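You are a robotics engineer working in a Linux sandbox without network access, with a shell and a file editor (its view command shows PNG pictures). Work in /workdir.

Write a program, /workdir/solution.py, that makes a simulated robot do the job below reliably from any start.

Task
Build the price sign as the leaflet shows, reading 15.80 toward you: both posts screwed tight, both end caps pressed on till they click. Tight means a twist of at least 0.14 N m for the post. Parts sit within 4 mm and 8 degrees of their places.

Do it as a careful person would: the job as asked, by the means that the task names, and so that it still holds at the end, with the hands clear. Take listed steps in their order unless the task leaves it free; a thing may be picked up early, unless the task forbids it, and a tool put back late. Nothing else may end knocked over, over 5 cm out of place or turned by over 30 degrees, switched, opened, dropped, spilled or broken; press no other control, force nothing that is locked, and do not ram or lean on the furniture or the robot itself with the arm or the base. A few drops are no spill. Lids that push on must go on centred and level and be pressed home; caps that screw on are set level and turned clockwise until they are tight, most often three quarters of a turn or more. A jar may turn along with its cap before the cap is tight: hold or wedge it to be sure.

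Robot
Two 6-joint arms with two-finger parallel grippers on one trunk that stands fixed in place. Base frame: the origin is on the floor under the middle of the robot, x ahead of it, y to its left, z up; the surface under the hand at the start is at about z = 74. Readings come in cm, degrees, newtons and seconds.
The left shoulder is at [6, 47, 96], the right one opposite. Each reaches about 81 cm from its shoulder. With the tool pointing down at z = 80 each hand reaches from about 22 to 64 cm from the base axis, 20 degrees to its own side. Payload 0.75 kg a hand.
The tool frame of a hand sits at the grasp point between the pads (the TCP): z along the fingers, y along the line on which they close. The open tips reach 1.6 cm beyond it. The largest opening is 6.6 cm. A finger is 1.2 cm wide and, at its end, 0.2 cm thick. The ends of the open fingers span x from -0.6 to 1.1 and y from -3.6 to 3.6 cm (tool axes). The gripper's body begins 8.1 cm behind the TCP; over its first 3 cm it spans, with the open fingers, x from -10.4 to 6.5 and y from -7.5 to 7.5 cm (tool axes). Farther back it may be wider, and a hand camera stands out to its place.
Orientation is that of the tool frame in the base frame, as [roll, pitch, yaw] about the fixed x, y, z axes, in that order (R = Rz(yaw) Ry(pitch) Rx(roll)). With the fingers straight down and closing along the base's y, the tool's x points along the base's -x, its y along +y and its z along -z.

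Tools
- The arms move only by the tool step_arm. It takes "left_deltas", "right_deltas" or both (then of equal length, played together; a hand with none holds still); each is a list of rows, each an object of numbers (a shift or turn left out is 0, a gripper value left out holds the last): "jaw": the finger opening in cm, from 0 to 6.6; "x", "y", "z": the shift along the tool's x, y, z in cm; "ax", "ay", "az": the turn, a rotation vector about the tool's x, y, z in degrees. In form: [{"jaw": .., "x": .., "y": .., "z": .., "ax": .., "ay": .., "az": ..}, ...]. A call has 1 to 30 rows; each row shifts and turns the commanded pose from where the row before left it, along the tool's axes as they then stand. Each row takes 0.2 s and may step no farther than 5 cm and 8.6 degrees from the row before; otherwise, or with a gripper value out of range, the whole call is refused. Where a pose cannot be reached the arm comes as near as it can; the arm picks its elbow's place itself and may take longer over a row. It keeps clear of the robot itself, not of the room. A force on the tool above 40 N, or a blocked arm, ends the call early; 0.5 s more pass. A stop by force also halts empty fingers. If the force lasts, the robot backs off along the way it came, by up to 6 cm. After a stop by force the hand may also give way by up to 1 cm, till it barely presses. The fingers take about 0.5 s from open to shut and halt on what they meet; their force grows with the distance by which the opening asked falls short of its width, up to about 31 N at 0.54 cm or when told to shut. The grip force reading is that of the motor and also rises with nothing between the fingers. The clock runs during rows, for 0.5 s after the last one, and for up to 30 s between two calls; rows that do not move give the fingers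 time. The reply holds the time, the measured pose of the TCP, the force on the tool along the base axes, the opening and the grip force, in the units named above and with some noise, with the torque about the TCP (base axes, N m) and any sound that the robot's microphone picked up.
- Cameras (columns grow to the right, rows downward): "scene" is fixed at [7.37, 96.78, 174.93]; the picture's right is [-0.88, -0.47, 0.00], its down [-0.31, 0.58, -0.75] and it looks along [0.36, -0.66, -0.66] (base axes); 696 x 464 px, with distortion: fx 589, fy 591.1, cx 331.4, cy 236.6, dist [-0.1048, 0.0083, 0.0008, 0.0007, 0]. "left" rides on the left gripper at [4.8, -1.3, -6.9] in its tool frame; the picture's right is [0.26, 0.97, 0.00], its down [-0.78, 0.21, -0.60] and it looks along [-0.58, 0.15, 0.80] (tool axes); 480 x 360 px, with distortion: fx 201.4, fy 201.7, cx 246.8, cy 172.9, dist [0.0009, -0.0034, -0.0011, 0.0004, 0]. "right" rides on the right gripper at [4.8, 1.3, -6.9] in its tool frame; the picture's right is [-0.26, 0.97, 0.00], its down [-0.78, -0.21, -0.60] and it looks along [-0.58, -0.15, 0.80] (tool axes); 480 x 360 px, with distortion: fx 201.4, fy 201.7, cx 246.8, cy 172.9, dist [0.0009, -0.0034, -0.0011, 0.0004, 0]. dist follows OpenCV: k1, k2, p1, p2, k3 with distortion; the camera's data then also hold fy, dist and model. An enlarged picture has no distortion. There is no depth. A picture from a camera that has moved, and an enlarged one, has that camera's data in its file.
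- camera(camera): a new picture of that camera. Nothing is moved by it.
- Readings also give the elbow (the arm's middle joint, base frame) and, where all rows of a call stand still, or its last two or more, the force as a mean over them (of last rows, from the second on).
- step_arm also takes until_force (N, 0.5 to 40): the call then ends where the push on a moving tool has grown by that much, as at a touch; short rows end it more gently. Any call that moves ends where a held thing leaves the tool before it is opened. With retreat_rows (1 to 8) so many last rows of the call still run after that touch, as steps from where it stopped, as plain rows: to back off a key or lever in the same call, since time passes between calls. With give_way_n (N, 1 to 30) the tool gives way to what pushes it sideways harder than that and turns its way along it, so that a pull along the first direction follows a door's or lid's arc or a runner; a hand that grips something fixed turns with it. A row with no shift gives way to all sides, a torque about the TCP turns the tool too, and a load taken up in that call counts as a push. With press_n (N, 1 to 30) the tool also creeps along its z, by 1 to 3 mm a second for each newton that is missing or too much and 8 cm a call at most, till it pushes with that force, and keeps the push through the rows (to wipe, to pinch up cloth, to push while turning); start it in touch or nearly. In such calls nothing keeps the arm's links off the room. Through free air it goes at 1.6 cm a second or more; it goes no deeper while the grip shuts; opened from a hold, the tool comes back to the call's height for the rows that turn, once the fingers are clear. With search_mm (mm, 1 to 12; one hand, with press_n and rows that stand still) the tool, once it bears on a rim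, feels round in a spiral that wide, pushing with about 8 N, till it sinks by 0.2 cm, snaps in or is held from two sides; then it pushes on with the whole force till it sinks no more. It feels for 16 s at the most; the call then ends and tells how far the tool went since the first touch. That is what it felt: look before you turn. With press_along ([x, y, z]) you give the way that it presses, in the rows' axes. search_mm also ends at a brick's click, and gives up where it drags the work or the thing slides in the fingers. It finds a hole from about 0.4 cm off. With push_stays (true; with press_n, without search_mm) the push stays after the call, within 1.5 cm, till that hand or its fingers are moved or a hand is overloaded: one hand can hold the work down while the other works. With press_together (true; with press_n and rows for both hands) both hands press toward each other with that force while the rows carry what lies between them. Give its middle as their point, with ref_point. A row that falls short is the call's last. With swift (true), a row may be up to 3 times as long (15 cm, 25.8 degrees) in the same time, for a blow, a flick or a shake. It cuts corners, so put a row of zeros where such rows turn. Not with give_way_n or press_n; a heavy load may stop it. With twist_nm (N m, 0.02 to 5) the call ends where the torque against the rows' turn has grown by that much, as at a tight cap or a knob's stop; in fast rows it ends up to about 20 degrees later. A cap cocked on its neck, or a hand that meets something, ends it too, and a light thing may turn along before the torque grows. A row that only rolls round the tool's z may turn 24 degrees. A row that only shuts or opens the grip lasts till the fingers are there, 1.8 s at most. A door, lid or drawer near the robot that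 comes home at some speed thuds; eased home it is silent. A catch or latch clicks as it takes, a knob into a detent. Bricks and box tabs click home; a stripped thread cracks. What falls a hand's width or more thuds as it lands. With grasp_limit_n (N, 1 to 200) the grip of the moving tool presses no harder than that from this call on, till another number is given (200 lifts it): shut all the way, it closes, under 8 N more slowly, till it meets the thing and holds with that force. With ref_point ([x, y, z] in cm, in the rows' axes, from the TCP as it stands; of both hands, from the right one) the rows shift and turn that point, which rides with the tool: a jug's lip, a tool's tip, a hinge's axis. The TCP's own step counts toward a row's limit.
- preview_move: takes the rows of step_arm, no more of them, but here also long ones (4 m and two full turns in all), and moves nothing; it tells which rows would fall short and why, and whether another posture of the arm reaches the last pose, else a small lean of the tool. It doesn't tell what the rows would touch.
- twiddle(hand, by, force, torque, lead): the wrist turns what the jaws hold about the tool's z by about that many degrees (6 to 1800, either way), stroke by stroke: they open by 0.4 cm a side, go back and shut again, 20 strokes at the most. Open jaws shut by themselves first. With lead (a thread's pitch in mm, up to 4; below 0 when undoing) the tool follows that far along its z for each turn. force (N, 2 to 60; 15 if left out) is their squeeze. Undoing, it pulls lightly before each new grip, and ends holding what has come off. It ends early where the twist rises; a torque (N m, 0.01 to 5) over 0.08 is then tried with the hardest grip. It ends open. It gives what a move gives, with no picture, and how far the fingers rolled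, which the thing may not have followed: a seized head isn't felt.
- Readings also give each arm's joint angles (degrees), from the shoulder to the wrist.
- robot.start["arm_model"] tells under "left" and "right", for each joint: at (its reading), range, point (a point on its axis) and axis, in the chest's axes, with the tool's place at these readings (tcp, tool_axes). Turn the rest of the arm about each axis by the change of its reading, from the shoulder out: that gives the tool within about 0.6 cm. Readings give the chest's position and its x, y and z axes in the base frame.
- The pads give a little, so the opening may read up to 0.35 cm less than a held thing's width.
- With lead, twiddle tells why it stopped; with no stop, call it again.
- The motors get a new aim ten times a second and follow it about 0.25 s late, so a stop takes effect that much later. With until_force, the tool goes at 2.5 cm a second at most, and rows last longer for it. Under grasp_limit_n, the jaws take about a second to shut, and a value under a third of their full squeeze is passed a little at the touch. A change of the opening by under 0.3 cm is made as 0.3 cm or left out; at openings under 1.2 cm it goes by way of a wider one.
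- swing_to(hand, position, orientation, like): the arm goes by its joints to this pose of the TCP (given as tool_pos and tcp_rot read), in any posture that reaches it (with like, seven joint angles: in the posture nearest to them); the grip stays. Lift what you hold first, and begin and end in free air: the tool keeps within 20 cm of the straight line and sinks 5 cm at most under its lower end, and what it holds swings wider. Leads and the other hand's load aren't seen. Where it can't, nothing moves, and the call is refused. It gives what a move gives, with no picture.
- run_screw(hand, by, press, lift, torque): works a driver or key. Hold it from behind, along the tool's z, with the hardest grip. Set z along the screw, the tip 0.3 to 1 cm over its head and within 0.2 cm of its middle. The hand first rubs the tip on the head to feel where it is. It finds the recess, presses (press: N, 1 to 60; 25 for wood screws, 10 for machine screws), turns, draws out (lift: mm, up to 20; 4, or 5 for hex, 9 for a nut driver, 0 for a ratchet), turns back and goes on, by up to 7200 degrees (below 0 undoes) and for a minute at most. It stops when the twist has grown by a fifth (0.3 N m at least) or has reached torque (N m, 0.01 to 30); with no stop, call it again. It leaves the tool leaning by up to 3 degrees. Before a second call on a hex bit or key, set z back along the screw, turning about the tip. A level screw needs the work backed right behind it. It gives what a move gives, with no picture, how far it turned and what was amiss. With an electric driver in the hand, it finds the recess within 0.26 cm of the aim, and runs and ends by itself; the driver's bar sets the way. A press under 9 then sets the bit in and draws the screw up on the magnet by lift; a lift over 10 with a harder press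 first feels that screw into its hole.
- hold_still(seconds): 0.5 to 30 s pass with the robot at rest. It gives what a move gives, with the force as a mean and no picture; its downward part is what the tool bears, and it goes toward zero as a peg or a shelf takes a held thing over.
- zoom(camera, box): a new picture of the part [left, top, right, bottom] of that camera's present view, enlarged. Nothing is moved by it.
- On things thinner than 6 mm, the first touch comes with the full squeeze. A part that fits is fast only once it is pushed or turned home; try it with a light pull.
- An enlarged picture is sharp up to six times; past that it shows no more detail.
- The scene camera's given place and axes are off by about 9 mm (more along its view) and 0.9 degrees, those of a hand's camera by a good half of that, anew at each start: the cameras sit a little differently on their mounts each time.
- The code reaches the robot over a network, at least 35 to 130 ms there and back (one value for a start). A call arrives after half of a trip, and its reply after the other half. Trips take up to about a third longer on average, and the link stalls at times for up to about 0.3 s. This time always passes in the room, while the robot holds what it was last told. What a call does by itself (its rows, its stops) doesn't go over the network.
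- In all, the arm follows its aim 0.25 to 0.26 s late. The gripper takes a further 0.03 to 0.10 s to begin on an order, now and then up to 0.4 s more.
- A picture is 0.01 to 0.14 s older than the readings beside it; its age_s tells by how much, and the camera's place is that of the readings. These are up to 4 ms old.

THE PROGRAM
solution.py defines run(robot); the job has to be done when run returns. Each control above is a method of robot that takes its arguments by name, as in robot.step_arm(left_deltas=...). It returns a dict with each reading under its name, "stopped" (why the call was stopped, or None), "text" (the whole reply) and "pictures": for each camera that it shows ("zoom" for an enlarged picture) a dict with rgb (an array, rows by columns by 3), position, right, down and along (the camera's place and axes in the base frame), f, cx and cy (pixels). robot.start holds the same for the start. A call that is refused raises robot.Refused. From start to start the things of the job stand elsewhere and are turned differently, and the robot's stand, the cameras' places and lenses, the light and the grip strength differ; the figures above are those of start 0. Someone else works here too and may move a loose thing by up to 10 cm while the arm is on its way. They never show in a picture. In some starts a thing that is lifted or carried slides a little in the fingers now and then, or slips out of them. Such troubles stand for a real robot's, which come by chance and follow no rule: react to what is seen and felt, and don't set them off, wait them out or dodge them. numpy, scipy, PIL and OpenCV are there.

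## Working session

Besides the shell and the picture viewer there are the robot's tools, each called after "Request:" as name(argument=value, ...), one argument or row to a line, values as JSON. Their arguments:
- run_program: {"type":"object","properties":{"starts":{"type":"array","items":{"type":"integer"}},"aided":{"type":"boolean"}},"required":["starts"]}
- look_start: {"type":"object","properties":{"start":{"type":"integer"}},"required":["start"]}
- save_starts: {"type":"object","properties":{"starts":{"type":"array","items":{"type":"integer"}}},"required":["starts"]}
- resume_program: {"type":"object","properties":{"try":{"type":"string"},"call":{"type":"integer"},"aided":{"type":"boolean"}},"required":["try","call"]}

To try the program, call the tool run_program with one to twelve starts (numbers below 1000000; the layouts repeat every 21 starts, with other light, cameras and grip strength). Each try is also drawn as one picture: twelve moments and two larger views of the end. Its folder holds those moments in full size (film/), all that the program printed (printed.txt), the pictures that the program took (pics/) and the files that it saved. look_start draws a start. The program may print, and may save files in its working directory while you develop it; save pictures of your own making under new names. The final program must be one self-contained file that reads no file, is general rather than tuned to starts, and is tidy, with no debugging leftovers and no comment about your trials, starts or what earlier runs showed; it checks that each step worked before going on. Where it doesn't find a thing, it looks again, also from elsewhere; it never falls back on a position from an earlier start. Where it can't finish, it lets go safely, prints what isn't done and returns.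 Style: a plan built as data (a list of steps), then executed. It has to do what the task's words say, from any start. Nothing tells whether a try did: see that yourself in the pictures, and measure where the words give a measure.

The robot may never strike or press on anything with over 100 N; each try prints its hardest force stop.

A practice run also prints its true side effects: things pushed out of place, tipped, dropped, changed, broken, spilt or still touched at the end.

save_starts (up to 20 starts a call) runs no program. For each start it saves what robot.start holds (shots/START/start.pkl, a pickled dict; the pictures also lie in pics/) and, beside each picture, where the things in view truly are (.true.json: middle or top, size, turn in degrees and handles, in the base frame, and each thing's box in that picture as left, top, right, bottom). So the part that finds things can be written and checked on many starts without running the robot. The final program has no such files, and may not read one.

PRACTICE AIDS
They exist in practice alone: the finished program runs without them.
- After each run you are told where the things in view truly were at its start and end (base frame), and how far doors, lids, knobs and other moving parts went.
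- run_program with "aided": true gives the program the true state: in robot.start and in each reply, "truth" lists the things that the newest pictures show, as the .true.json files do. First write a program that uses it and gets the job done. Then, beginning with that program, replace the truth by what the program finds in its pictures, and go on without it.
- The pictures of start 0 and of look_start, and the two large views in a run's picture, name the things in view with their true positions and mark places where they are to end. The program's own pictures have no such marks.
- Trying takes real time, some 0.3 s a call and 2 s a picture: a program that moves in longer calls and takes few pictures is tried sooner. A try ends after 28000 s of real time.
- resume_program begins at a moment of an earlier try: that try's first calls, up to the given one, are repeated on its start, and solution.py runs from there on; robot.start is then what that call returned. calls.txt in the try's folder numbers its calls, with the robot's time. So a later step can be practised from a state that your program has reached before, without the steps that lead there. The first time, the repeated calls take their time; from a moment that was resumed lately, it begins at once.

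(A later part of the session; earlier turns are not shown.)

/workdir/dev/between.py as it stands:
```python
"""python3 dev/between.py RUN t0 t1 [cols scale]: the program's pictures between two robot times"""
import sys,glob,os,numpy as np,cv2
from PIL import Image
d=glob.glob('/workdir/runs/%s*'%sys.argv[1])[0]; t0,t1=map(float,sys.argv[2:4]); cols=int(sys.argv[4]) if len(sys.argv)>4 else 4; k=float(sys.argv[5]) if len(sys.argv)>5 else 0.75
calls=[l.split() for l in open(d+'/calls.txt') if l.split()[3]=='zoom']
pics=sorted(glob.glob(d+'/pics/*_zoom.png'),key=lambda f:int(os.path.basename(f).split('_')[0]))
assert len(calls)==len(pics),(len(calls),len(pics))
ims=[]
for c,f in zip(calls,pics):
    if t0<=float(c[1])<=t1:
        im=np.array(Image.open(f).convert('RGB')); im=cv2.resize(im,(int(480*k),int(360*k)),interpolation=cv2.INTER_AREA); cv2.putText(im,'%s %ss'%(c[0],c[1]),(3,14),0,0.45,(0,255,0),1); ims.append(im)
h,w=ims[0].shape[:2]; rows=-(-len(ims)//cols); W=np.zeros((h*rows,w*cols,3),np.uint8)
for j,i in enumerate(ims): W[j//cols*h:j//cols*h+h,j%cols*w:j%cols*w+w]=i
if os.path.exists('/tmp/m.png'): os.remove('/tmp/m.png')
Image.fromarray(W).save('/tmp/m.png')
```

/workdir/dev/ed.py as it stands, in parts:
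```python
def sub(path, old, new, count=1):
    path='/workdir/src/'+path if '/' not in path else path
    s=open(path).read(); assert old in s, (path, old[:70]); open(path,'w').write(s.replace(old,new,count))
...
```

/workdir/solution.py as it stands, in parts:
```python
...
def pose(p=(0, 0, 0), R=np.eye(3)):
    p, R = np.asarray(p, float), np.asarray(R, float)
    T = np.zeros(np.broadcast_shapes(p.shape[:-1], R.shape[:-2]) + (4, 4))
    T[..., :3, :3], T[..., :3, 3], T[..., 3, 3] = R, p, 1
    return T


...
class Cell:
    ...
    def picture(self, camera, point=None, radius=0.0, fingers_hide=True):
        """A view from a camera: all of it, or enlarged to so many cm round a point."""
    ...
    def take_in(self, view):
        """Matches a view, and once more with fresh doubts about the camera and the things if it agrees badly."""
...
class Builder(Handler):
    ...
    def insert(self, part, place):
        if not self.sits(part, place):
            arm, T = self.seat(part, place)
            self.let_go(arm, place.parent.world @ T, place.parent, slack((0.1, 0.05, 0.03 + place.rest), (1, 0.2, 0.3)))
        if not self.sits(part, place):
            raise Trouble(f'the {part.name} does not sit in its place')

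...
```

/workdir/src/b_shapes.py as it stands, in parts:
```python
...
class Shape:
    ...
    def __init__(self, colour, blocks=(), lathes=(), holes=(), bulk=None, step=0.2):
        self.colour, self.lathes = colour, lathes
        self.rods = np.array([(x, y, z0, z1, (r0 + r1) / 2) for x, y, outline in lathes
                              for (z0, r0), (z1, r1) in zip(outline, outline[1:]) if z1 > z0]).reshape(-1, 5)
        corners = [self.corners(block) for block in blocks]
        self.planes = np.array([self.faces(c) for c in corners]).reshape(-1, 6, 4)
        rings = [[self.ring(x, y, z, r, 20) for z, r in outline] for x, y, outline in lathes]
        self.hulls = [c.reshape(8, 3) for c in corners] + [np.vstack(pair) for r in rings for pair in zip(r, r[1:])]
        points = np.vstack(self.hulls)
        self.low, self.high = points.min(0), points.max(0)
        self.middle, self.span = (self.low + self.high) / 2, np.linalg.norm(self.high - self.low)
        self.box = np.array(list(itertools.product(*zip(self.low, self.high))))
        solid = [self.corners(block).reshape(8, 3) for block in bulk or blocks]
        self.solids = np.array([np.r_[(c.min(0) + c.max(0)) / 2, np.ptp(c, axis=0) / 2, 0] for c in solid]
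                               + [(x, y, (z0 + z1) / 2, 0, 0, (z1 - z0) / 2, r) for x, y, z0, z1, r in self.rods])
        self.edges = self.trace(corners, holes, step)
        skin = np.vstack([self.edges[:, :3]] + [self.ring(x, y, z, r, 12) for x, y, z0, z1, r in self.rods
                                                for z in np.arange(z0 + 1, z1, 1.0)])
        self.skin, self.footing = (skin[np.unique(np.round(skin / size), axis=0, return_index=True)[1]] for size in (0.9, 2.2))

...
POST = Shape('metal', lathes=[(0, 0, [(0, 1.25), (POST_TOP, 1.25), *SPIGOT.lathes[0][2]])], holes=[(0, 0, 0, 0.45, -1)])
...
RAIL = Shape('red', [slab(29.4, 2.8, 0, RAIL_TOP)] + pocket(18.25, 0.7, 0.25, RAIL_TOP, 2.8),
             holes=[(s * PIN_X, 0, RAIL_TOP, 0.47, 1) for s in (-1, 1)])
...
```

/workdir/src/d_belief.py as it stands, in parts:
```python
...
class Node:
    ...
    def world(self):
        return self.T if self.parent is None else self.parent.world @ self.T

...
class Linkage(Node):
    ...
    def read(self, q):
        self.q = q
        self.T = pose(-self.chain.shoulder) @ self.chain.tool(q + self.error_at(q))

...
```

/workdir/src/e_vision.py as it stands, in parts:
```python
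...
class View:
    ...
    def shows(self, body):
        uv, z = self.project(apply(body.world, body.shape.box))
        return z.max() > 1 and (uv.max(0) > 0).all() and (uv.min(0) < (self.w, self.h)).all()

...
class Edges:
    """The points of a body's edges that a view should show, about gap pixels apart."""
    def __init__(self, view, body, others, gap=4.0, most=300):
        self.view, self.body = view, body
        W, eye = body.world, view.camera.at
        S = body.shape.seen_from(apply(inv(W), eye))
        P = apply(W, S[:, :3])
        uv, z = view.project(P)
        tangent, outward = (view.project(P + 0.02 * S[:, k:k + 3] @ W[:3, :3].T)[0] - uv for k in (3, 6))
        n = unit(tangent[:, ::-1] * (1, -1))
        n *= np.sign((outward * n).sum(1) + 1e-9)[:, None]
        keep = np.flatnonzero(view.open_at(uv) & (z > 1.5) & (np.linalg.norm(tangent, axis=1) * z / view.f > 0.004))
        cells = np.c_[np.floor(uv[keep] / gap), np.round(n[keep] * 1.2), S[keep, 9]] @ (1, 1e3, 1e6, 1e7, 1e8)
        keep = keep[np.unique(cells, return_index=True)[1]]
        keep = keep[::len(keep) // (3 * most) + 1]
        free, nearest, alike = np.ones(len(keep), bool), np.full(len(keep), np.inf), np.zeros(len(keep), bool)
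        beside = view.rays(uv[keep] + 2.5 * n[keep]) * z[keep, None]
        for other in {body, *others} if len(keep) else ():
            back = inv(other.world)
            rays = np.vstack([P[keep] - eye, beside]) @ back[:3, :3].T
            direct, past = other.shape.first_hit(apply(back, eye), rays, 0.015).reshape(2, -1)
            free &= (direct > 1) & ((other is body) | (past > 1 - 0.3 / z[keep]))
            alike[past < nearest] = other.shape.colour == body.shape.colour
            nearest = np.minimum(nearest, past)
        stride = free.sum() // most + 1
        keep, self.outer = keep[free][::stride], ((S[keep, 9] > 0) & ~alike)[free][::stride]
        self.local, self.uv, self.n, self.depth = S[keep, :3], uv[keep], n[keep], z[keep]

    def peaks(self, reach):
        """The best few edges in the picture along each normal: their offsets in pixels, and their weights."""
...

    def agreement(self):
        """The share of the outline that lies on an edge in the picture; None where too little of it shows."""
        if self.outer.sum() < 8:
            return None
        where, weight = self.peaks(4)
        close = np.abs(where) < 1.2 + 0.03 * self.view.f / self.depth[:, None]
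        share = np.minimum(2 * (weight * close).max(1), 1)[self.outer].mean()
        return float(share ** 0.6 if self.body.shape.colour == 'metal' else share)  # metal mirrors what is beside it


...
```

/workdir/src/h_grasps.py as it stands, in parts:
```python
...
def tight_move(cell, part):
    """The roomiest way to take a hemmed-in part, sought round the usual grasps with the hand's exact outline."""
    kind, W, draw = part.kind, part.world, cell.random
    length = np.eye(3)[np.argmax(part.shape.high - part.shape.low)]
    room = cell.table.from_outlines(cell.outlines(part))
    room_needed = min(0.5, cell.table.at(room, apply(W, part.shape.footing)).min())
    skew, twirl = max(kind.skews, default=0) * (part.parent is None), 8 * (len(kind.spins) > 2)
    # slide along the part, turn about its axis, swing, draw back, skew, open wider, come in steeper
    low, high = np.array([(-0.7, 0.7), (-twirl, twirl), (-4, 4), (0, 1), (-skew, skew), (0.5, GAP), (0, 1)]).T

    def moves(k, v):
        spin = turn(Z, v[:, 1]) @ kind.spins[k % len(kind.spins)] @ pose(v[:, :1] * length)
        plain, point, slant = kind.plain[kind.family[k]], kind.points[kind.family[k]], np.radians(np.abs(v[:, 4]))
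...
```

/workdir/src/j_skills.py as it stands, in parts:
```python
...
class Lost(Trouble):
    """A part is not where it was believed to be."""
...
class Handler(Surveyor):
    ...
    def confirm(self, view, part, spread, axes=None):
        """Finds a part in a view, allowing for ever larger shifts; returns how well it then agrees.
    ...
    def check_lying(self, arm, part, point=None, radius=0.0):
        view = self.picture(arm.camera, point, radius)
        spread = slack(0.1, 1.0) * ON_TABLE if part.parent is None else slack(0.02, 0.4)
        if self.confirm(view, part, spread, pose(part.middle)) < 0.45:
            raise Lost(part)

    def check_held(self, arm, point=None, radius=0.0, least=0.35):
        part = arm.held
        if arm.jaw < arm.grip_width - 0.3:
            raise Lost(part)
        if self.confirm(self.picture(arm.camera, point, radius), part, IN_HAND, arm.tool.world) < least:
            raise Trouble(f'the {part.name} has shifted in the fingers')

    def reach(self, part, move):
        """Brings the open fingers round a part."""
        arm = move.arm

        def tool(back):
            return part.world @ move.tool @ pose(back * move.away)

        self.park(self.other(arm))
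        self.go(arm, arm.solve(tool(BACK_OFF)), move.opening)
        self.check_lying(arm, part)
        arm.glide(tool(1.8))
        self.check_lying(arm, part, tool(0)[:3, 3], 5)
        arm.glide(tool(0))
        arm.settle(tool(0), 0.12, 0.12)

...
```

View /tmp/m.png

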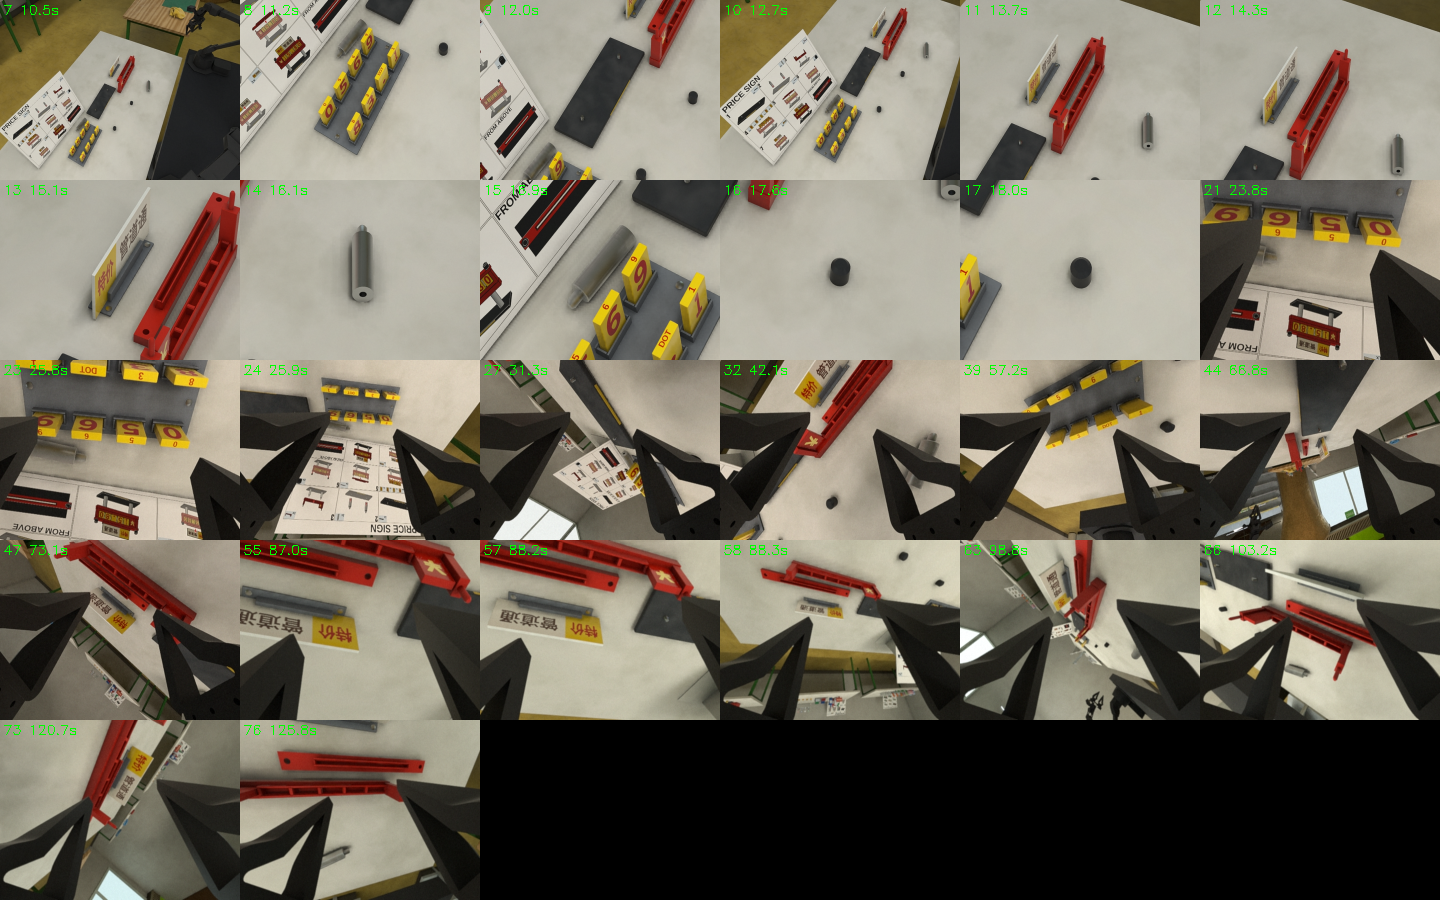

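```bash
cd /workdir; sed -n 60,94p src/b_shapes.py; sed -n 1,38p src/d_belief.py; grep -n "argmax(part.shape.high" src/*.py
```

```text
        return planes

    def trace(self, corners, holes, step):
        """Points on the edges: place, tangent, the normals of the two faces, and whether the edge is a crease."""
        straight, curved = [], []
        for c, planes in zip(corners, self.planes):
            for k, si, sj in itertools.product(range(3), (0, 1), (0, 1)):
                i, j = [a for a in range(3) if a != k]
                a, b = np.moveaxis(c, k, 2)[si, sj]
                n = max(2, int(np.linalg.norm(b - a) / step))
                rest = np.r_[unit(b - a), planes[2 * i + si, :3], planes[2 * j + sj, :3]]
                straight += [np.r_[a + (b - a) * (m + 0.5) / n, rest] for m in range(n)]
        for x, y, outline in self.lathes:
            closed = [(outline[0][0], 0), *outline, (outline[-1][0], 0)]
            for (z0, r0), (z, r), (z1, r1) in zip(closed, closed[1:], closed[2:]):
                for u in self.ring(0, 0, 0, 1, max(16, int(r * 9 / step))):
                    curved.append(np.r_[(x, y, z) + r * u, np.cross(Z, u),
                                        unit(u * (z - z0) - Z * (r - r0)), unit(u * (z1 - z) - Z * (r1 - r))])
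        E = np.array(straight + curved)
        around = [self.inside(E[:, :3] + 0.02 * (a * E[:, 6:9] + b * E[:, 9:])) for a, b in ((1, -1), (-1, 1), (1, 1))]
        filled = np.sum(around, axis=0)
        real = (filled == 2) | np.where(np.arange(len(E)) < len(straight), filled == 0, ~around[2])
        rims = [np.r_[(x, y, z) + r * u, np.cross(Z, u), s * Z, s * Z, 2]
                for x, y, z, r, s in holes for u in self.ring(0, 0, 0, 1, 24)]
        return np.vstack([np.c_[E, filled == 2][real]] + rims)

    def inside(self, P):
        hit = (np.einsum('pi,bfi->pbf', P, self.planes[..., :3]) < self.planes[..., 3]).all(2).any(1)
        for x, y, z0, z1, r in self.rods:
            hit |= (np.hypot(P[:, 0] - x, P[:, 1] - y) < r) & (P[:, 2] > z0) & (P[:, 2] < z1)
        return hit

    def distance(self, P):
        """Signed distance of points from the body's bulk."""
        d = np.abs(P[:, None] - self.solids[:, :3]) - self.solids[:, 3:6]
from c_kinematics import *
# ---------------------------------------------------------------- what is believed of the world

class Node:
    """A pose, in the base frame or on another node, with or without a shape."""

    def __init__(self, name, T=np.eye(4), shape=None, parent=None):
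        self.name, self.T, self.shape, self.parent, self.slot = name, T, shape, parent, None
        self.mark = 0.0  # how well it agreed with the picture in which it was found

    @property
    def world(self):
        return self.T if self.parent is None else self.parent.world @ self.T

    @property
    def at(self):
        return self.world[:3, 3]

    @property
    def middle(self):
        return apply(self.world, self.shape.middle)

    def rides_on(self, other):
        return self is other or self.parent is not None and self.parent.rides_on(other)

    def own_rates(self):
        return adjoint(self.world)

    def shift(self, step):
        self.T = self.T @ untwist(step)


class Linkage(Node):
    """The end of an arm: its joint readings, corrected for each joint's offset and its sag under load."""

    def __init__(self, chain, parent):
        super().__init__('linkage', parent=parent)
        self.chain, self.errors, self.q = chain, np.zeros(12), np.zeros(6)
src/h_grasps.py:157:    length = np.eye(3)[np.argmax(part.shape.high - part.shape.low)]
src/i_find.py:237:        length = part.world[:3, np.argmax(part.shape.high - part.shape.low)] * (1, 1, 0)
```

```bash
cd /workdir; grep -n "self.span\|self.middle" src/b_shapes.py; python3 - <<'E'
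import sys,re; sys.path.insert(0,'dev')
from ed import *
s=open('src/b_shapes.py').read().split('\n')
i=[k for k,l in enumerate(s) if 'self.span' in l and '=' in l][0]
s.insert(i+1,"        self.length = np.eye(3)[np.argmax(self.high - self.low)]")
open('src/b_shapes.py','w').write('\n'.join(s))
sub('h_grasps.py',"""    kind, W, draw = part.kind, part.world, cell.random
    length = np.eye(3)[np.argmax(part.shape.high - part.shape.low)]
""","""    kind, W, length, draw = part.kind, part.world, part.shape.length, cell.random
""")
sub('i_find.py',"part.world[:3, np.argmax(part.shape.high - part.shape.low)] * (1, 1, 0)","part.world[:3, :3] @ part.shape.length * (1, 1, 0)")
sub('e_vision.py',"""        self.local, self.uv, self.n, self.depth = S[keep, :3], uv[keep], n[keep], z[keep]
""","""        self.local, self.uv, self.n, self.depth = S[keep, :3], uv[keep], n[keep], z[keep]
        self.crosswise = np.abs(S[keep, 3:6] @ body.shape.length) < 0.5
""")
sub('e_vision.py','''    def agreement(self):
        """The share of the outline that lies on an edge in the picture; None where too little of it shows."""
        if self.outer.sum() < 8:
            return None
''','''    def agreement(self, among=True):
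        """The share of the outline that lies on an edge in the picture; None where too little of it shows."""
        chosen = self.outer & among
        if chosen.sum() < 8:
            return None
''')
sub('e_vision.py',"1)[self.outer].mean()","1)[chosen].mean()")
sub('d_belief.py',"""        self.mark = 0.0  # how well it agreed with the picture in which it was found
""","""        self.mark = 0.0  # how well it agreed with the picture in which it was found
        self.doubted = np.zeros(3)  # where its ends were last missed
""")
sub('j_skills.py','''        if self.confirm(view, part, spread, pose(part.middle)) < 0.45:
            raise Lost(part)
''','''        if self.confirm(view, part, spread, pose(part.middle)) < 0.45:
            raise Lost(part)
        if point is None and part in (self.base, self.frame, self.rail, *self.posts):
            self.check_ends(view, part)

    def check_ends(self, view, part):
        """Looks for a part's ends, since its sides still fit when it has been pushed along its length.

        A part that has been found anew where its ends were missed is trusted.
        """
        def ends_in(view):
            edges = Edges(view, part, self.things, 3.0, 3000)
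            log('      ends', part.name, view.camera.name, (edges.crosswise & edges.outer).sum(), edges.agreement(edges.crosswise))
            return edges.agreement(edges.crosswise)

        marks = [ends_in(view)]
        if (marks[0] or 0) < 0.6:
            view = self.picture(self.scene, part.middle, 0.55 * part.shape.span + 3)
            self.take_in(view)
            marks.append(ends_in(view))
        if max((mark for mark in marks if mark is not None), default=1) < 0.35 and np.linalg.norm(part.middle - part.doubted) > 1:
            part.doubted = part.middle
            raise Lost(part)
''')
E
cp dev/stub_full.py solution.py; cat solution.py; cd dev; python3 -c "from drive import *; print(POST.span, RAIL.length, POST.length)"
```

```text
33:        self.middle, self.span = (self.low + self.high) / 2, np.linalg.norm(self.high - self.low)
import sys; sys.path.insert(0,'/workdir/dev')
from drive import *
def run(robot):
    drive(robot)
10.230347012687302 [1. 0. 0.] [0. 0. 1.]
```

Request:
run_program(
  starts=[284,296,298,299,301,303,304,305,307,308,309,312],
  aided=true,
)

```text
start 284: the program ran to its end; ended at 1476 s after 1224 calls; force stops 1, the hardest at 40 N; side effects: none; picture: runs/049_start284/film.png
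truly, at the start (base frame, cm): sign frame middle [56.6, -16.2, 79.5], turned -90.0 degrees; figure one tile middle [56.5, 31.9, 77.6], turned -90.0 degrees; figure five tile middle [63.5, 42.7, 77.6], turned -90.0 degrees; point tile middle [56.5, 37.3, 77.6], turned -90.0 degrees; figure eight tile middle [56.5, 48.1, 77.6], turned -90.0 degrees; figure zero tile middle [63.5, 48.1, 77.6], turned -90.0 degrees; top rail middle [61.3, -25.1, 75.4], turned -89.0 degrees; offer card middle [69.0, -20.0, 78.1], turned -90.0 degrees; post middle [68.6, 32.2, 75.2], turned 82.0 degrees; post middle [38.0, -17.1, 75.2], turned -71.0 degrees; end cap middle [47.6, 24.2, 75.1], turned -43.0 degrees; end cap middle [44.5, 2.5, 75.1], turned -168.0 degrees; figure nine tile middle [63.5, 31.9, 77.6], turned -90.0 degrees; sign base middle [65.0, 10.0, 75.2], turned -90.0 degrees
truly, at the end (base frame, cm): sign frame middle [35.0, 4.1, 89.0], turned -85.0 degrees; figure one tile middle [34.5, 10.4, 88.7], turned -85.0 degrees; figure five tile middle [34.8, 6.2, 88.7], turned -85.0 degrees; point tile middle [35.2, 1.9, 88.7], turned -85.0 degrees; figure eight tile middle [35.5, -2.4, 88.7], turned -86.0 degrees; top rail middle [35.0, 4.1, 93.3], turned -85.0 degrees; offer card middle [34.9, 4.1, 97.1], turned -85.0 degrees; post middle [34.3, 13.0, 80.2], turned -14.0 degrees; post middle [35.7, -4.9, 80.2], turned 155.0 degrees; end cap middle [33.9, 17.6, 94.4], turned 124.0 degrees; end cap middle [36.0, -9.5, 94.4], turned -33.0 degrees
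Trying to lay the right post ready: the right post is not where it was

start 296: the program ran to its end; ended at 1506 s after 1221 calls; force stops 7, the hardest at 40 N; side effects: none; picture: runs/049_start296/film.png
truly, at the start (base frame, cm): sign frame middle [46.2, -29.7, 79.5], turned -92.0 degrees; figure one tile middle [56.5, 31.9, 77.6], turned -90.0 degrees; figure five tile middle [63.5, 42.7, 77.6], turned -90.0 degrees; point tile middle [56.5, 37.3, 77.6], turned -90.0 degrees; figure eight tile middle [56.5, 48.1, 77.6], turned -90.0 degrees; figure zero tile middle [63.5, 48.1, 77.6], turned -90.0 degrees; top rail middle [41.2, -7.8, 75.4], turned -16.0 degrees; offer card middle [69.0, -20.0, 78.1], turned -90.0 degrees; post middle [48.6, 22.7, 75.2], turned -95.0 degrees; post middle [51.9, 10.2, 75.2], turned -91.0 degrees; end cap middle [55.2, 19.8, 75.1], turned 157.0 degrees; end cap middle [46.1, 9.2, 75.1], turned -51.0 degrees; sign base middle [65.0, 10.0, 75.2], turned -90.0 degrees; figure nine tile middle [63.5, 31.9, 77.6], turned -90.0 degrees; figure three tile middle [56.5, 42.7, 77.6], turned -90.0 degrees
truly, at the end (base frame, cm): sign frame middle [35.9, 4.9, 89.0], turned -86.0 degrees; figure one tile middle [35.4, 11.3, 88.7], turned -86.0 degrees; figure five tile middle [35.7, 7.0, 88.7], turned -86.0 degrees; point tile middle [36.1, 2.7, 88.7], turned -86.0 degrees; figure eight tile middle [36.3, -1.5, 88.7], turned -86.0 degrees; figure zero tile middle [36.7, -5.9, 88.7], turned -86.0 degrees; top rail middle [35.9, 5.0, 93.3], turned 94.0 degrees; offer card middle [35.9, 4.9, 97.1], turned -86.0 degrees; post middle [35.2, 13.8, 80.2], turned 180.0 degrees; post middle [36.5, -4.1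, 80.2], turned -35.0 degrees; end cap middle [34.9, 18.5, 94.4], turned 95.0 degrees; end cap middle [36.9, -8.7, 94.4], turned 169.0 degrees
Trying to draw the base within reach: the base is not where it was
Trying to seat the rail: the rail is not where it was

start 298: the program ran to its end; ended at 1589 s after 1205 calls; force stops 1, the hardest at 40 N; side effects: none; picture: runs/049_start298/film.png
truly, at the start (base frame, cm): sign frame middle [42.3, -8.5, 79.5], turned -7.0 degrees; figure one tile middle [46.5, 31.9, 77.6], turned -90.0 degrees; figure five tile middle [53.5, 42.7, 77.6], turned -90.0 degrees; point tile middle [46.5, 37.3, 77.6], turned -90.0 degrees; figure eight tile middle [46.5, 48.1, 77.6], turned -90.0 degrees; figure zero tile middle [53.5, 48.1, 77.6], turned -90.0 degrees; top rail middle [46.8, -33.3, 75.4], turned -95.0 degrees; offer card middle [59.0, -20.0, 78.1], turned -90.0 degrees; post middle [41.8, 44.4, 75.2], turned -59.0 degrees; post middle [39.7, -21.4, 75.2], turned -103.0 degrees; end cap middle [43.7, 16.9, 75.1], turned -119.0 degrees; end cap middle [33.2, 16.2, 75.1], turned -36.0 degrees; sign base middle [55.0, 10.0, 75.2], turned -90.0 degrees; figure nine tile middle [53.5, 31.9, 77.6], turned -90.0 degrees
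truly, at the end (base frame, cm): sign frame middle [35.6, 3.6, 89.0], turned -90.0 degrees; figure five tile middle [35.6, 5.8, 88.7], turned -89.0 degrees; figure zero tile middle [35.7, -7.1, 88.7], turned -90.0 degrees; top rail middle [35.7, 3.7, 93.3], turned -90.0 degrees; offer card middle [35.7, 3.7, 97.1], turned -90.0 degrees; post middle [35.6, 12.6, 80.2], turned -75.0 degrees; post middle [35.7, -5.4, 80.2], turned 66.0 degrees; end cap middle [35.6, 17.2, 94.4], turned 69.0 degrees; end cap middle [35.7, -10.0, 94.4], turned -134.0 degrees
Trying to lay the left post ready: the left post is not where it was
Trying to lay the right post ready: the right post is not where it was
Trying to screw the left post tight: the left post does not come tight
Trying to seat the frame: the right arm was stopped: stopped in row 5 (right hand): the held thing left the tool; the commanded pose is now the measured one

start 299: the program ran to its end; ended at 1413 s after 1141 calls; force stops 0; side effects: none; picture: runs/049_start299/film.png
truly, at the start (base frame, cm): sign frame middle [53.8, -30.6, 79.5], turned -78.0 degrees; figure one tile middle [51.5, 26.9, 77.6], turned -90.0 degrees; figure five tile middle [58.5, 37.7, 77.6], turned -90.0 degrees; point tile middle [51.5, 32.3, 77.6], turned -90.0 degrees; figure eight tile middle [51.5, 43.1, 77.6], turned -90.0 degrees; figure zero tile middle [58.5, 43.1, 77.6], turned -90.0 degrees; top rail middle [30.6, -10.2, 75.4], turned 79.0 degrees; offer card middle [64.0, -25.0, 78.1], turned -90.0 degrees; post middle [45.1, 16.7, 75.2], turned 160.0 degrees; post middle [43.0, 4.8, 75.2], turned -19.0 degrees; end cap middle [51.2, 11.2, 75.1], turned 6.0 degrees; end cap middle [49.2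, -5.2, 75.1], turned -111.0 degrees; figure nine tile middle [58.5, 26.9, 77.6], turned -90.0 degrees; figure three tile middle [51.5, 37.7, 77.6], turned -90.0 degrees; figure six tile middle [58.5, 32.3, 77.6], turned -90.0 degrees; sign base middle [60.0, 5.0, 75.2], turned -90.0 degrees
truly, at the end (base frame, cm): sign frame middle [35.2, 3.4, 89.0], turned -92.0 degrees; figure one tile middle [35.4, 9.8, 88.7], turned -92.0 degrees; figure five tile middle [35.3, 5.5, 88.7], turned -92.0 degrees; point tile middle [35.1, 1.2, 88.7], turned -92.0 degrees; figure eight tile middle [35.0, -3.1, 88.7], turned -92.0 degrees; figure zero tile middle [34.9, -7.4, 88.7], turned -92.0 degrees; top rail middle [35.2, 3.4, 93.3], turned -92.0 degrees; offer card middle [35.2, 3.4, 97.1], turned -92.0 degrees; post middle [35.5, 12.4, 80.2], turned 107.0 degrees; post middle [34.9, -5.6, 80.2], turned 167.0 degrees; end cap middle [35.6, 17.0, 94.4], turned -22.0 degrees; end cap middle [34.7, -10.2, 94.4], turned -165.0 degrees; figure three tile middle [51.5, 37.7, 77.6], turned -90.0 degrees; figure six tile middle [58.5, 32.3, 77.6], turned -90.0 degrees
Trying to lay the left post ready: the left post is not where it was

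start 301: the program ran to its end; ended at 1367 s after 1128 calls; force stops 0; side effects: none; picture: runs/049_start301/film.png
truly, at the start (base frame, cm): sign frame middle [35.1, -20.7, 79.5], turned 130.0 degrees; figure one tile middle [51.5, 31.9, 77.6], turned -90.0 degrees; figure five tile middle [58.5, 42.7, 77.6], turned -90.0 degrees; point tile middle [51.5, 37.3, 77.6], turned -90.0 degrees; figure eight tile middle [51.5, 48.1, 77.6], turned -90.0 degrees; figure zero tile middle [58.5, 48.1, 77.6], turned -90.0 degrees; top rail middle [56.9, -25.5, 75.4], turned -84.0 degrees; offer card middle [64.0, -20.0, 78.1], turned -90.0 degrees; post middle [37.0, 34.6, 75.2], turned 116.0 degrees; post middle [47.5, -1.2, 75.2], turned -25.0 degrees; end cap middle [71.4, 23.7, 75.1], turned -52.0 degrees; end cap middle [47.1, 14.2, 75.1], turned 52.0 degrees; sign base middle [60.0, 10.0, 75.2], turned -90.0 degrees; figure nine tile middle [58.5, 31.9, 77.6], turned -90.0 degrees; figure six tile middle [58.5, 37.3, 77.6], turned -90.0 degrees; figure three tile middle [51.5, 42.7, 77.6], turned -90.0 degrees
truly, at the end (base frame, cm): sign frame middle [34.6, 2.9, 89.0], turned -89.0 degrees; figure one tile middle [34.5, 9.3, 88.7], turned -89.0 degrees; figure five tile middle [34.5, 5.0, 88.7], turned -89.0 degrees; point tile middle [34.7, 0.7, 88.7], turned -89.0 degrees; figure eight tile middle [34.8, -3.6, 88.7], turned -89.0 degrees; figure zero tile middle [34.9, -7.9, 88.7], turned -89.0 degrees; top rail middle [34.6, 2.9, 93.3], turned -89.0 degrees; offer card middle [34.6, 3.0, 97.1], turned -89.0 degrees; post middle [34.4, 11.8, 80.2], turned 91.0 degrees; post middle [34.8, -6.2, 80.2], turned 175.0 degrees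; end cap middle [34.3, 16.4, 94.4], turned -143.0 degrees; end cap middle [34.9, -10.7, 94.4], turned -105.0 degrees; figure three tile middle [51.5, 42.7, 77.6], turned -90.0 degrees
Trying to draw the base within reach: the base is not where it was

start 303: the program ran to its end; ended at 1424 s after 1210 calls; force stops 0; side effects: none; picture: runs/049_start303/film.png
truly, at the start (base frame, cm): sign frame middle [49.5, -26.6, 79.5], turned 89.0 degrees; figure one tile middle [46.5, 31.9, 77.6], turned -90.0 degrees; figure five tile middle [53.5, 42.7, 77.6], turned -90.0 degrees; point tile middle [46.5, 37.3, 77.6], turned -90.0 degrees; figure eight tile middle [46.5, 48.1, 77.6], turned -90.0 degrees; figure zero tile middle [53.5, 48.1, 77.6], turned -90.0 degrees; top rail middle [31.5, -25.5, 75.4], turned -75.0 degrees; offer card middle [59.0, -20.0, 78.1], turned -90.0 degrees; post middle [42.6, 23.3, 75.2], turned -178.0 degrees; post middle [38.2, 15.6, 75.2], turned 10.0 degrees; end cap middle [39.3, 36.9, 75.1], turned -96.0 degrees; end cap middle [45.7, 3.5, 75.1], turned -113.0 degrees; figure nine tile middle [53.5, 31.9, 77.6], turned -90.0 degrees; figure six tile middle [53.5, 37.3, 77.6], turned -90.0 degrees; figure three tile middle [46.5, 42.7, 77.6], turned -90.0 degrees; sign base middle [55.0, 10.0, 75.2], turned -90.0 degrees
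truly, at the end (base frame, cm): sign frame middle [35.9, 3.0, 89.0], turned -89.0 degrees; figure one tile middle [35.8, 9.4, 88.7], turned -88.0 degrees; point tile middle [36.0, 0.8, 88.7], turned -88.0 degrees; figure eight tile middle [36.1, -3.4, 88.7], turned -89.0 degrees; top rail middle [35.9, 3.0, 93.3], turned 91.0 degrees; offer card middle [35.9, 3.1, 97.1], turned -89.0 degrees; post middle [35.7, 12.0, 80.2], turned -152.0 degrees; post middle [36.1, -6.0, 80.2], turned 106.0 degrees; end cap middle [35.6, 16.6, 94.4], turned -155.0 degrees; end cap middle [36.3, -10.6, 94.4], turned -101.0 degrees
Trying to lay the right cap ready: the right cap is not where it was
Trying to seat the rail: the right arm was stopped: stopped in row 4 (right hand): the held thing left the tool; the commanded pose is now the measured one

start 304: the program ran to its end; ended at 1581 s after 1280 calls; force stops 0; side effects: none; picture: runs/049_start304/film.png
truly, at the start (base frame, cm): sign frame middle [50.5, -24.9, 79.5], turned -88.0 degrees; figure one tile middle [51.5, 26.9, 77.6], turned -90.0 degrees; figure five tile middle [58.5, 37.7, 77.6], turned -90.0 degrees; point tile middle [51.5, 32.3, 77.6], turned -90.0 degrees; figure eight tile middle [51.5, 43.1, 77.6], turned -90.0 degrees; figure zero tile middle [58.5, 43.1, 77.6], turned -90.0 degrees; top rail middle [58.1, -25.3, 75.4], turned 100.0 degrees; offer card middle [64.0, -25.0, 78.1], turned -90.0 degrees; post middle [32.4, 17.3, 75.2], turned 114.0 degrees; post middle [38.1, -9.6, 75.2], turned 55.0 degrees; end cap middle [44.2, 8.7, 75.1], turned 26.0 degrees; end cap middle [47.3, -5.0, 75.1], turned 51.0 degrees; sign base middle [60.0, 5.0, 75.2], turned -90.0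 degrees; figure nine tile middle [58.5, 26.9, 77.6], turned -90.0 degrees; figure three tile middle [51.5, 37.7, 77.6], turned -90.0 degrees; figure six tile middle [58.5, 32.3, 77.6], turned -90.0 degrees
truly, at the end (base frame, cm): sign frame middle [36.8, 4.8, 89.0], turned -86.0 degrees; figure one tile middle [36.3, 11.1, 88.7], turned -86.0 degrees; figure five tile middle [36.6, 6.9, 88.7], turned -86.0 degrees; point tile middle [36.9, 2.7, 88.7], turned -86.0 degrees; figure eight tile middle [37.2, -1.6, 88.7], turned -86.0 degrees; figure zero tile middle [37.5, -5.9, 88.7], turned -86.0 degrees; top rail middle [36.8, 4.8, 93.3], turned 94.0 degrees; offer card middle [36.8, 4.9, 97.1], turned -86.0 degrees; post middle [36.2, 13.7, 80.2], turned -86.0 degrees; post middle [37.4, -4.3, 80.2], turned -43.0 degrees; end cap middle [35.8, 18.3, 94.4], turned -46.0 degrees; end cap middle [37.7, -8.8, 94.4], turned 144.0 degrees
Trying to find all parts: the left arm was stopped: left hand would fall short: row 11, 12, 14, 15, 16, 17, 18, 19, 20, 21, 22, 23 (row 11: the arm would meet the robot's body; short by 2.4 cm and 6.0 degrees; another posture of the arm reaches the last pose)
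Trying to find all parts: the left arm was stopped: left hand would fall short: row 20, 21, 23, 24, 25 (row 20: the arm would meet the robot's body; short by 0.6 cm and 2.0 degrees; another posture of the arm reaches the last pose)
Trying to find all parts: the left arm was stopped: left hand would fall short: row 9, 10 (row 9: the arm would meet the robot's body; short by 0.4 cm and 1.0 degrees; another posture of the arm reaches the last pose)
Trying to find all parts: not found: left post, right post, left cap, right cap

start 305: the program ran to its end; ended at 1505 s after 1200 calls; force stops 2, the hardest at 40 N; side effects: none; picture: runs/049_start305/film.png
truly, at the start (base frame, cm): sign frame middle [56.6, -16.2, 79.5], turned -90.0 degrees; figure one tile middle [56.5, 31.9, 77.6], turned -90.0 degrees; figure five tile middle [63.5, 42.7, 77.6], turned -90.0 degrees; point tile middle [56.5, 37.3, 77.6], turned -90.0 degrees; figure eight tile middle [56.5, 48.1, 77.6], turned -90.0 degrees; figure zero tile middle [63.5, 48.1, 77.6], turned -90.0 degrees; top rail middle [61.3, -25.1, 75.4], turned -89.0 degrees; offer card middle [69.0, -20.0, 78.1], turned -90.0 degrees; post middle [68.6, 32.2, 75.2], turned 82.0 degrees; post middle [38.0, -17.1, 75.2], turned -71.0 degrees; end cap middle [47.6, 24.2, 75.1], turned -43.0 degrees; end cap middle [44.5, 2.5, 75.1], turned -168.0 degrees; sign base middle [65.0, 10.0, 75.2], turned -90.0 degrees; figure nine tile middle [63.5, 31.9, 77.6], turned -90.0 degrees
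truly, at the end (base frame, cm): sign frame middle [36.2, 3.5, 89.0], turned -93.0 degrees; figure one tile middle [36.6, 9.9, 88.7], turned -93.0 degrees; top rail middle [36.2, 3.5, 93.3], turned -93.0 degrees; offer card middle [36.2, 3.5, 97.1], turned -93.0 degrees; post middle [36.7, 12.4, 80.2], turned -135.0 degrees; post middle [35.7, -5.5, 80.2], turned -69.0 degrees; end cap middle [37.0, 17.0, 94.4], turned -150.0 degrees; end cap middle [35.4, -10.1, 94.4], turned 78.0 degrees
Trying to draw the base within reach: the base is not where it was

start 307: the program ran to its end; ended at 1297 s after 1045 calls; force stops 0; side effects: none; picture: runs/049_start307/film.png
truly, at the start (base frame, cm): sign frame middle [34.2, -18.3, 79.5], turned 90.0 degrees; figure one tile middle [46.5, 31.9, 77.6], turned -90.0 degrees; figure five tile middle [53.5, 42.7, 77.6], turned -90.0 degrees; point tile middle [46.5, 37.3, 77.6], turned -90.0 degrees; figure eight tile middle [46.5, 48.1, 77.6], turned -90.0 degrees; figure zero tile middle [53.5, 48.1, 77.6], turned -90.0 degrees; top rail middle [52.5, -23.7, 75.4], turned -93.0 degrees; offer card middle [59.0, -20.0, 78.1], turned -90.0 degrees; post middle [39.0, 15.7, 75.2], turned 173.0 degrees; post middle [43.4, -7.2, 75.2], turned 138.0 degrees; end cap middle [40.2, 31.5, 75.1], turned -167.0 degrees; end cap middle [32.0, 9.3, 75.1], turned -67.0 degrees; sign base middle [55.0, 10.0, 75.2], turned -90.0 degrees; figure nine tile middle [53.5, 31.9, 77.6], turned -90.0 degrees; figure six tile middle [53.5, 37.3, 77.6], turned -90.0 degrees; figure three tile middle [46.5, 42.7, 77.6], turned -90.0 degrees
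truly, at the end (base frame, cm): sign frame middle [36.8, 4.6, 89.0], turned -86.0 degrees; figure one tile middle [36.5, 11.0, 88.7], turned -86.0 degrees; figure five tile middle [36.7, 6.7, 88.7], turned -86.0 degrees; point tile middle [37.0, 2.5, 88.7], turned -87.0 degrees; figure eight tile middle [37.3, -1.8, 88.7], turned -86.0 degrees; figure zero tile middle [37.5, -6.1, 88.7], turned -87.0 degrees; top rail middle [36.9, 4.6, 93.3], turned -86.0 degrees; offer card middle [36.9, 4.5, 97.1], turned -86.0 degrees; post middle [36.3, 13.6, 80.2], turned -148.0 degrees; post middle [37.4, -4.4, 80.2], turned -28.0 degrees; end cap middle [36.0, 18.2, 94.4], turned -82.0 degrees; end cap middle [37.7, -9.0, 94.4], turned -29.0 degrees; figure three tile middle [46.5, 42.7, 77.6], turned -90.0 degrees
Trying to lay the right cap ready: the right cap is not where it was

start 308: the program ran to its end; ended at 1813 s after 1522 calls; force stops 2, the hardest at 40 N; side effects: none; picture: runs/049_start308/film.png
truly, at the start (base frame, cm): sign frame middle [50.2, -22.9, 79.5], turned 94.0 degrees; figure one tile middle [56.5, 31.9, 77.6], turned -90.0 degrees; figure five tile middle [63.5, 42.7, 77.6], turned -90.0 degrees; point tile middle [56.5, 37.3, 77.6], turned -90.0 degrees; figure eight tile middle [56.5, 48.1, 77.6], turned -90.0 degrees; figure zero tile middle [63.5, 48.1, 77.6], turned -90.0 degrees; top rail middle [61.1, -22.7, 75.4], turned -88.0 degrees; offer card middle [69.0, -20.0, 78.1], turned -90.0 degrees; post middle [38.4, 42.7, 75.2], turned 50.0 degrees; post middle [48.5, 3.0, 75.2], turned 63.0 degrees; end cap middle [47.8, 17.0, 75.1], turned 159.0 degrees; end cap middle [55.8, 18.0, 75.1], turned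 27.0 degrees
truly, at the end (base frame, cm): sign frame middle [36.5, 5.5, 89.0], turned -85.0 degrees; figure one tile middle [36.0, 12.0, 88.7], turned -85.0 degrees; figure five tile middle [36.4, 7.6, 88.7], turned -85.0 degrees; point tile middle [36.7, 3.4, 88.7], turned -85.0 degrees; figure eight tile middle [37.1, -0.9, 88.7], turned -85.0 degrees; figure zero tile middle [37.5, -5.1, 88.7], turned -85.0 degrees; top rail middle [36.6, 5.5, 93.3], turned -85.0 degrees; offer card middle [36.6, 5.5, 97.1], turned -85.0 degrees; post middle [35.8, 14.5, 80.2], turned -158.0 degrees; post middle [37.3, -3.4, 80.2], turned 4.0 degrees; end cap middle [37.7, -8.0, 94.4], turned 52.0 degrees; end cap middle [35.3, 19.1, 94.4], turned -18.0 degrees
Trying to lay the right cap ready: the right cap is not where it was
Trying to lay the left post ready: the left arm was stopped: stopped in row 5 (left hand): the held thing left the tool; the commanded pose is now the measured one
Trying to screw the left post tight: the left arm was stopped: stopped in row 1 (left hand): the held thing left the tool; the commanded pose is now the measured one
Trying to screw the left post tight: the left post is not where it was
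Trying to screw the left post tight: not found: left post
Trying to screw the left post tight: the left post is not where it was

start 309: the program ran to its end; ended at 1479 s after 1215 calls; force stops 1, the hardest at 40 N; side effects: none; picture: runs/049_start309/film.png
truly, at the start (base frame, cm): sign frame middle [38.1, -23.9, 79.5], turned -103.0 degrees; figure one tile middle [46.5, 31.9, 77.6], turned -90.0 degrees; figure five tile middle [53.5, 42.7, 77.6], turned -90.0 degrees; point tile middle [46.5, 37.3, 77.6], turned -90.0 degrees; figure zero tile middle [53.5, 48.1, 77.6], turned -90.0 degrees; top rail middle [46.8, -20.6, 75.4], turned -92.0 degrees; offer card middle [59.0, -20.0, 78.1], turned -90.0 degrees; post middle [69.8, 12.6, 75.2], turned 42.0 degrees; post middle [35.1, 5.6, 75.2], turned 10.0 degrees; end cap middle [40.4, 18.8, 75.1], turned 157.0 degrees; end cap middle [36.7, 10.9, 75.1], turned -16.0 degrees; figure nine tile middle [53.5, 31.9, 77.6], turned -90.0 degrees; sign base middle [55.0, 10.0, 75.2], turned -90.0 degrees; figure six tile middle [53.5, 37.3, 77.6], turned -90.0 degrees; figure three tile middle [46.5, 42.7, 77.6], turned -90.0 degrees
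truly, at the end (base frame, cm): sign frame middle [35.3, 3.4, 89.0], turned -94.0 degrees; figure one tile middle [35.7, 9.9, 88.7], turned -94.0 degrees; figure five tile middle [35.5, 5.6, 88.7], turned -94.0 degrees; point tile middle [35.2, 1.3, 88.7], turned -94.0 degrees; figure eight tile middle [34.9, -3.0, 88.7], turned -94.0 degrees; figure zero tile middle [34.6, -7.3, 88.7], turned -94.0 degrees; top rail middle [35.4, 3.4, 93.3], turned -94.0 degrees; offer card middle [35.3, 3.3, 97.1], turned -94.0 degrees; post middle [35.9, 12.5, 80.2], turned -172.0 degrees; post middle [34.8, -5.5, 80.2], turned 87.0 degrees; end cap middle [36.3, 17.0, 94.4], turned 21.0 degrees; end cap middle [34.4, -10.1, 94.4], turned -127.0 degrees; figure three tile middle [46.5, 42.7, 77.6], turned -90.0 degrees; figure six tile middle [53.5, 37.3, 77.6], turned -90.0 degrees
Trying to draw the base within reach: the base is not where it was
Trying to draw the base within reach: the base is not where it was
Trying to draw the base within reach: the base is not where it was
Trying to lay the left post ready: the left post is not where it was

start 312: the program ran to its end; ended at 1403 s after 1121 calls; force stops 0; side effects: none; picture: runs/049_start312/film.png
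truly, at the start (base frame, cm): sign frame middle [29.2, -12.6, 79.5], turned -98.0 degrees; figure one tile middle [46.5, 36.9, 77.6], turned -90.0 degrees; figure five tile middle [53.5, 47.7, 77.6], turned -90.0 degrees; point tile middle [46.5, 42.3, 77.6], turned -90.0 degrees; figure eight tile middle [46.5, 53.1, 77.6], turned -90.0 degrees; figure zero tile middle [53.5, 53.1, 77.6], turned -90.0 degrees; top rail middle [53.9, -20.4, 75.4], turned -91.0 degrees; offer card middle [59.0, -15.0, 78.1], turned -90.0 degrees; post middle [40.2, 12.8, 75.2], turned -51.0 degrees; post middle [25.4, 3.6, 75.2], turned -117.0 degrees; end cap middle [45.3, 23.3, 75.1], turned -2.0 degrees; end cap middle [47.3, -5.3, 75.1], turned 160.0 degrees; figure nine tile middle [53.5, 36.9, 77.6], turned -90.0 degrees; figure six tile middle [53.5, 42.3, 77.6], turned -90.0 degrees; figure three tile middle [46.5, 47.7, 77.6], turned -90.0 degrees; sign base middle [55.0, 15.0, 75.2], turned -90.0 degrees
truly, at the end (base frame, cm): sign frame middle [35.7, 3.7, 89.0], turned -91.0 degrees; figure one tile middle [35.9, 10.1, 88.7], turned -91.0 degrees; figure five tile middle [35.8, 5.9, 88.7], turned -91.0 degrees; point tile middle [35.7, 1.6, 88.7], turned -91.0 degrees; figure eight tile middle [35.6, -2.7, 88.7], turned -91.0 degrees; figure zero tile middle [35.5, -7.0, 88.7], turned -91.0 degrees; top rail middle [35.7, 3.8, 93.3], turned -91.0 degrees; offer card middle [35.7, 3.8, 97.1], turned -91.0 degrees; post middle [36.0, 12.7, 80.2], turned -136.0 degrees; post middle [35.6, -5.3, 80.2], turned -73.0 degrees; end cap middle [36.1, 17.3, 94.4], turned -118.0 degrees; end cap middle [35.4, -9.9, 94.4], turned -173.0 degrees; figure three tile middle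 [46.5, 47.7, 77.6], turned -90.0 degrees; figure six tile middle [53.5, 42.3, 77.6], turned -90.0 degrees; figure nine tile middle [53.5, 36.9, 77.6], turned -90.0 degrees
Trying to draw the base within reach: the base is not where it was
```

```bash
cd /workdir; python3 - <<'E'
import glob,collections,numpy as np
S=collections.defaultdict(list)
for f in sorted(glob.glob('runs/049_*/log.txt')):
    L=open(f).read().split('\n')
    for i,l in enumerate(L):
        if l.startswith('      ends'):
            w=l.split(); name=w[-4]; cam='scene' if w[-3]=='scene' else 'hand'; m=None if w[-1]=='None' else float(w[-1])
            S[name,cam].append(m)
            if cam=='scene' and (m is None or m<0.5):
                prev=[x for x in L[max(0,i-3):i] if 'ends' in x][-1].split()
                if prev[-1]=='None' or float(prev[-1])<0.5: print(f[9:17],i,name,'hand',prev[-2],prev[-1][:4],'scene',w[-2],w[-1][:4],'|',L[i+1][:60] if 'TROUB' in L[i+1] else '')
for k,v in sorted(S.items()):
    a=[x for x in v if x is not None]; print(k,len(v),'none',len(v)-len(a),np.percentile(a,[0,10,25,50,90]).round(2) if a else '')
E
grep -c . runs/049_*/log.txt | tr '\n' ' '; for s in 284 298 303 305; do grep "tile" runs/049_start$s/log.txt | tail -8 | grep -c "88.7"; done
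```

```text
start284 183 base hand 3 None scene 3 None | 
start284 193 base hand 4 None scene 2 None | 
start284 198 base hand 1 None scene 3 None | 
start296 142 base hand 4 None scene 39 0.00 | !! TROUBLE draw the base within reach : the base is not wher
start296 151 base hand 4 None scene 42 0.01 | 
start296 208 base hand 3 None scene 2 None | 
start296 221 base hand 6 None scene 0 None | 
start296 226 base hand 2 None scene 0 None | 
start296 458 rail hand 16 0.19 scene 31 0.01 | !! TROUBLE seat the rail : the rail is not where it was
start299 169 base hand 4 None scene 0 None | 
start299 207 base hand 13 0.38 scene 3 None | 
start305 110 base hand 4 None scene 2 None | 
start305 126 base hand 4 None scene 3 None | 
start305 206 base hand 5 None scene 7 None | 
start308 145 base hand 4 None scene 3 None | 
start309 133 base hand 13 0.0 scene 3 None | !! TROUBLE draw the base within reach : the base is not wher
start309 152 base hand 13 0.0 scene 15 0.00 | !! TROUBLE draw the base within reach : the base is not wher
start309 168 base hand 12 0.0 scene 0 None | !! TROUBLE draw the base within reach : the base is not wher
('base', 'hand') 144 none 27 [0.   0.94 0.96 0.99 1.  ]
('base', 'scene') 31 none 14 [0.   0.01 0.78 0.94 0.99]
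('frame', 'hand') 49 none 0 [0.65 0.8  0.85 0.89 0.96]
('post', 'hand') 95 none 0 [0.38 0.76 0.81 0.86 0.96]
('post', 'scene') 2 none 0 [0.54 0.55 0.56 0.58 0.62]
('rail', 'hand') 42 none 0 [0.   0.81 0.92 0.97 1.  ]
('rail', 'scene') 4 none 0 [0.01 0.29 0.7  0.97 1.  ]
runs/049_start284/log.txt:570 runs/049_start296/log.txt:584 runs/049_start298/log.txt:542 runs/049_start299/log.txt:516 runs/049_start301/log.txt:502 runs/049_start303/log.txt:546 runs/049_start304/log.txt:550 runs/049_start305/log.txt:561 runs/049_start307/log.txt:512 runs/049_start308/log.txt:710 runs/049_start309/log.txt:540 runs/049_start312/log.txt:492 4
3
3
1
```

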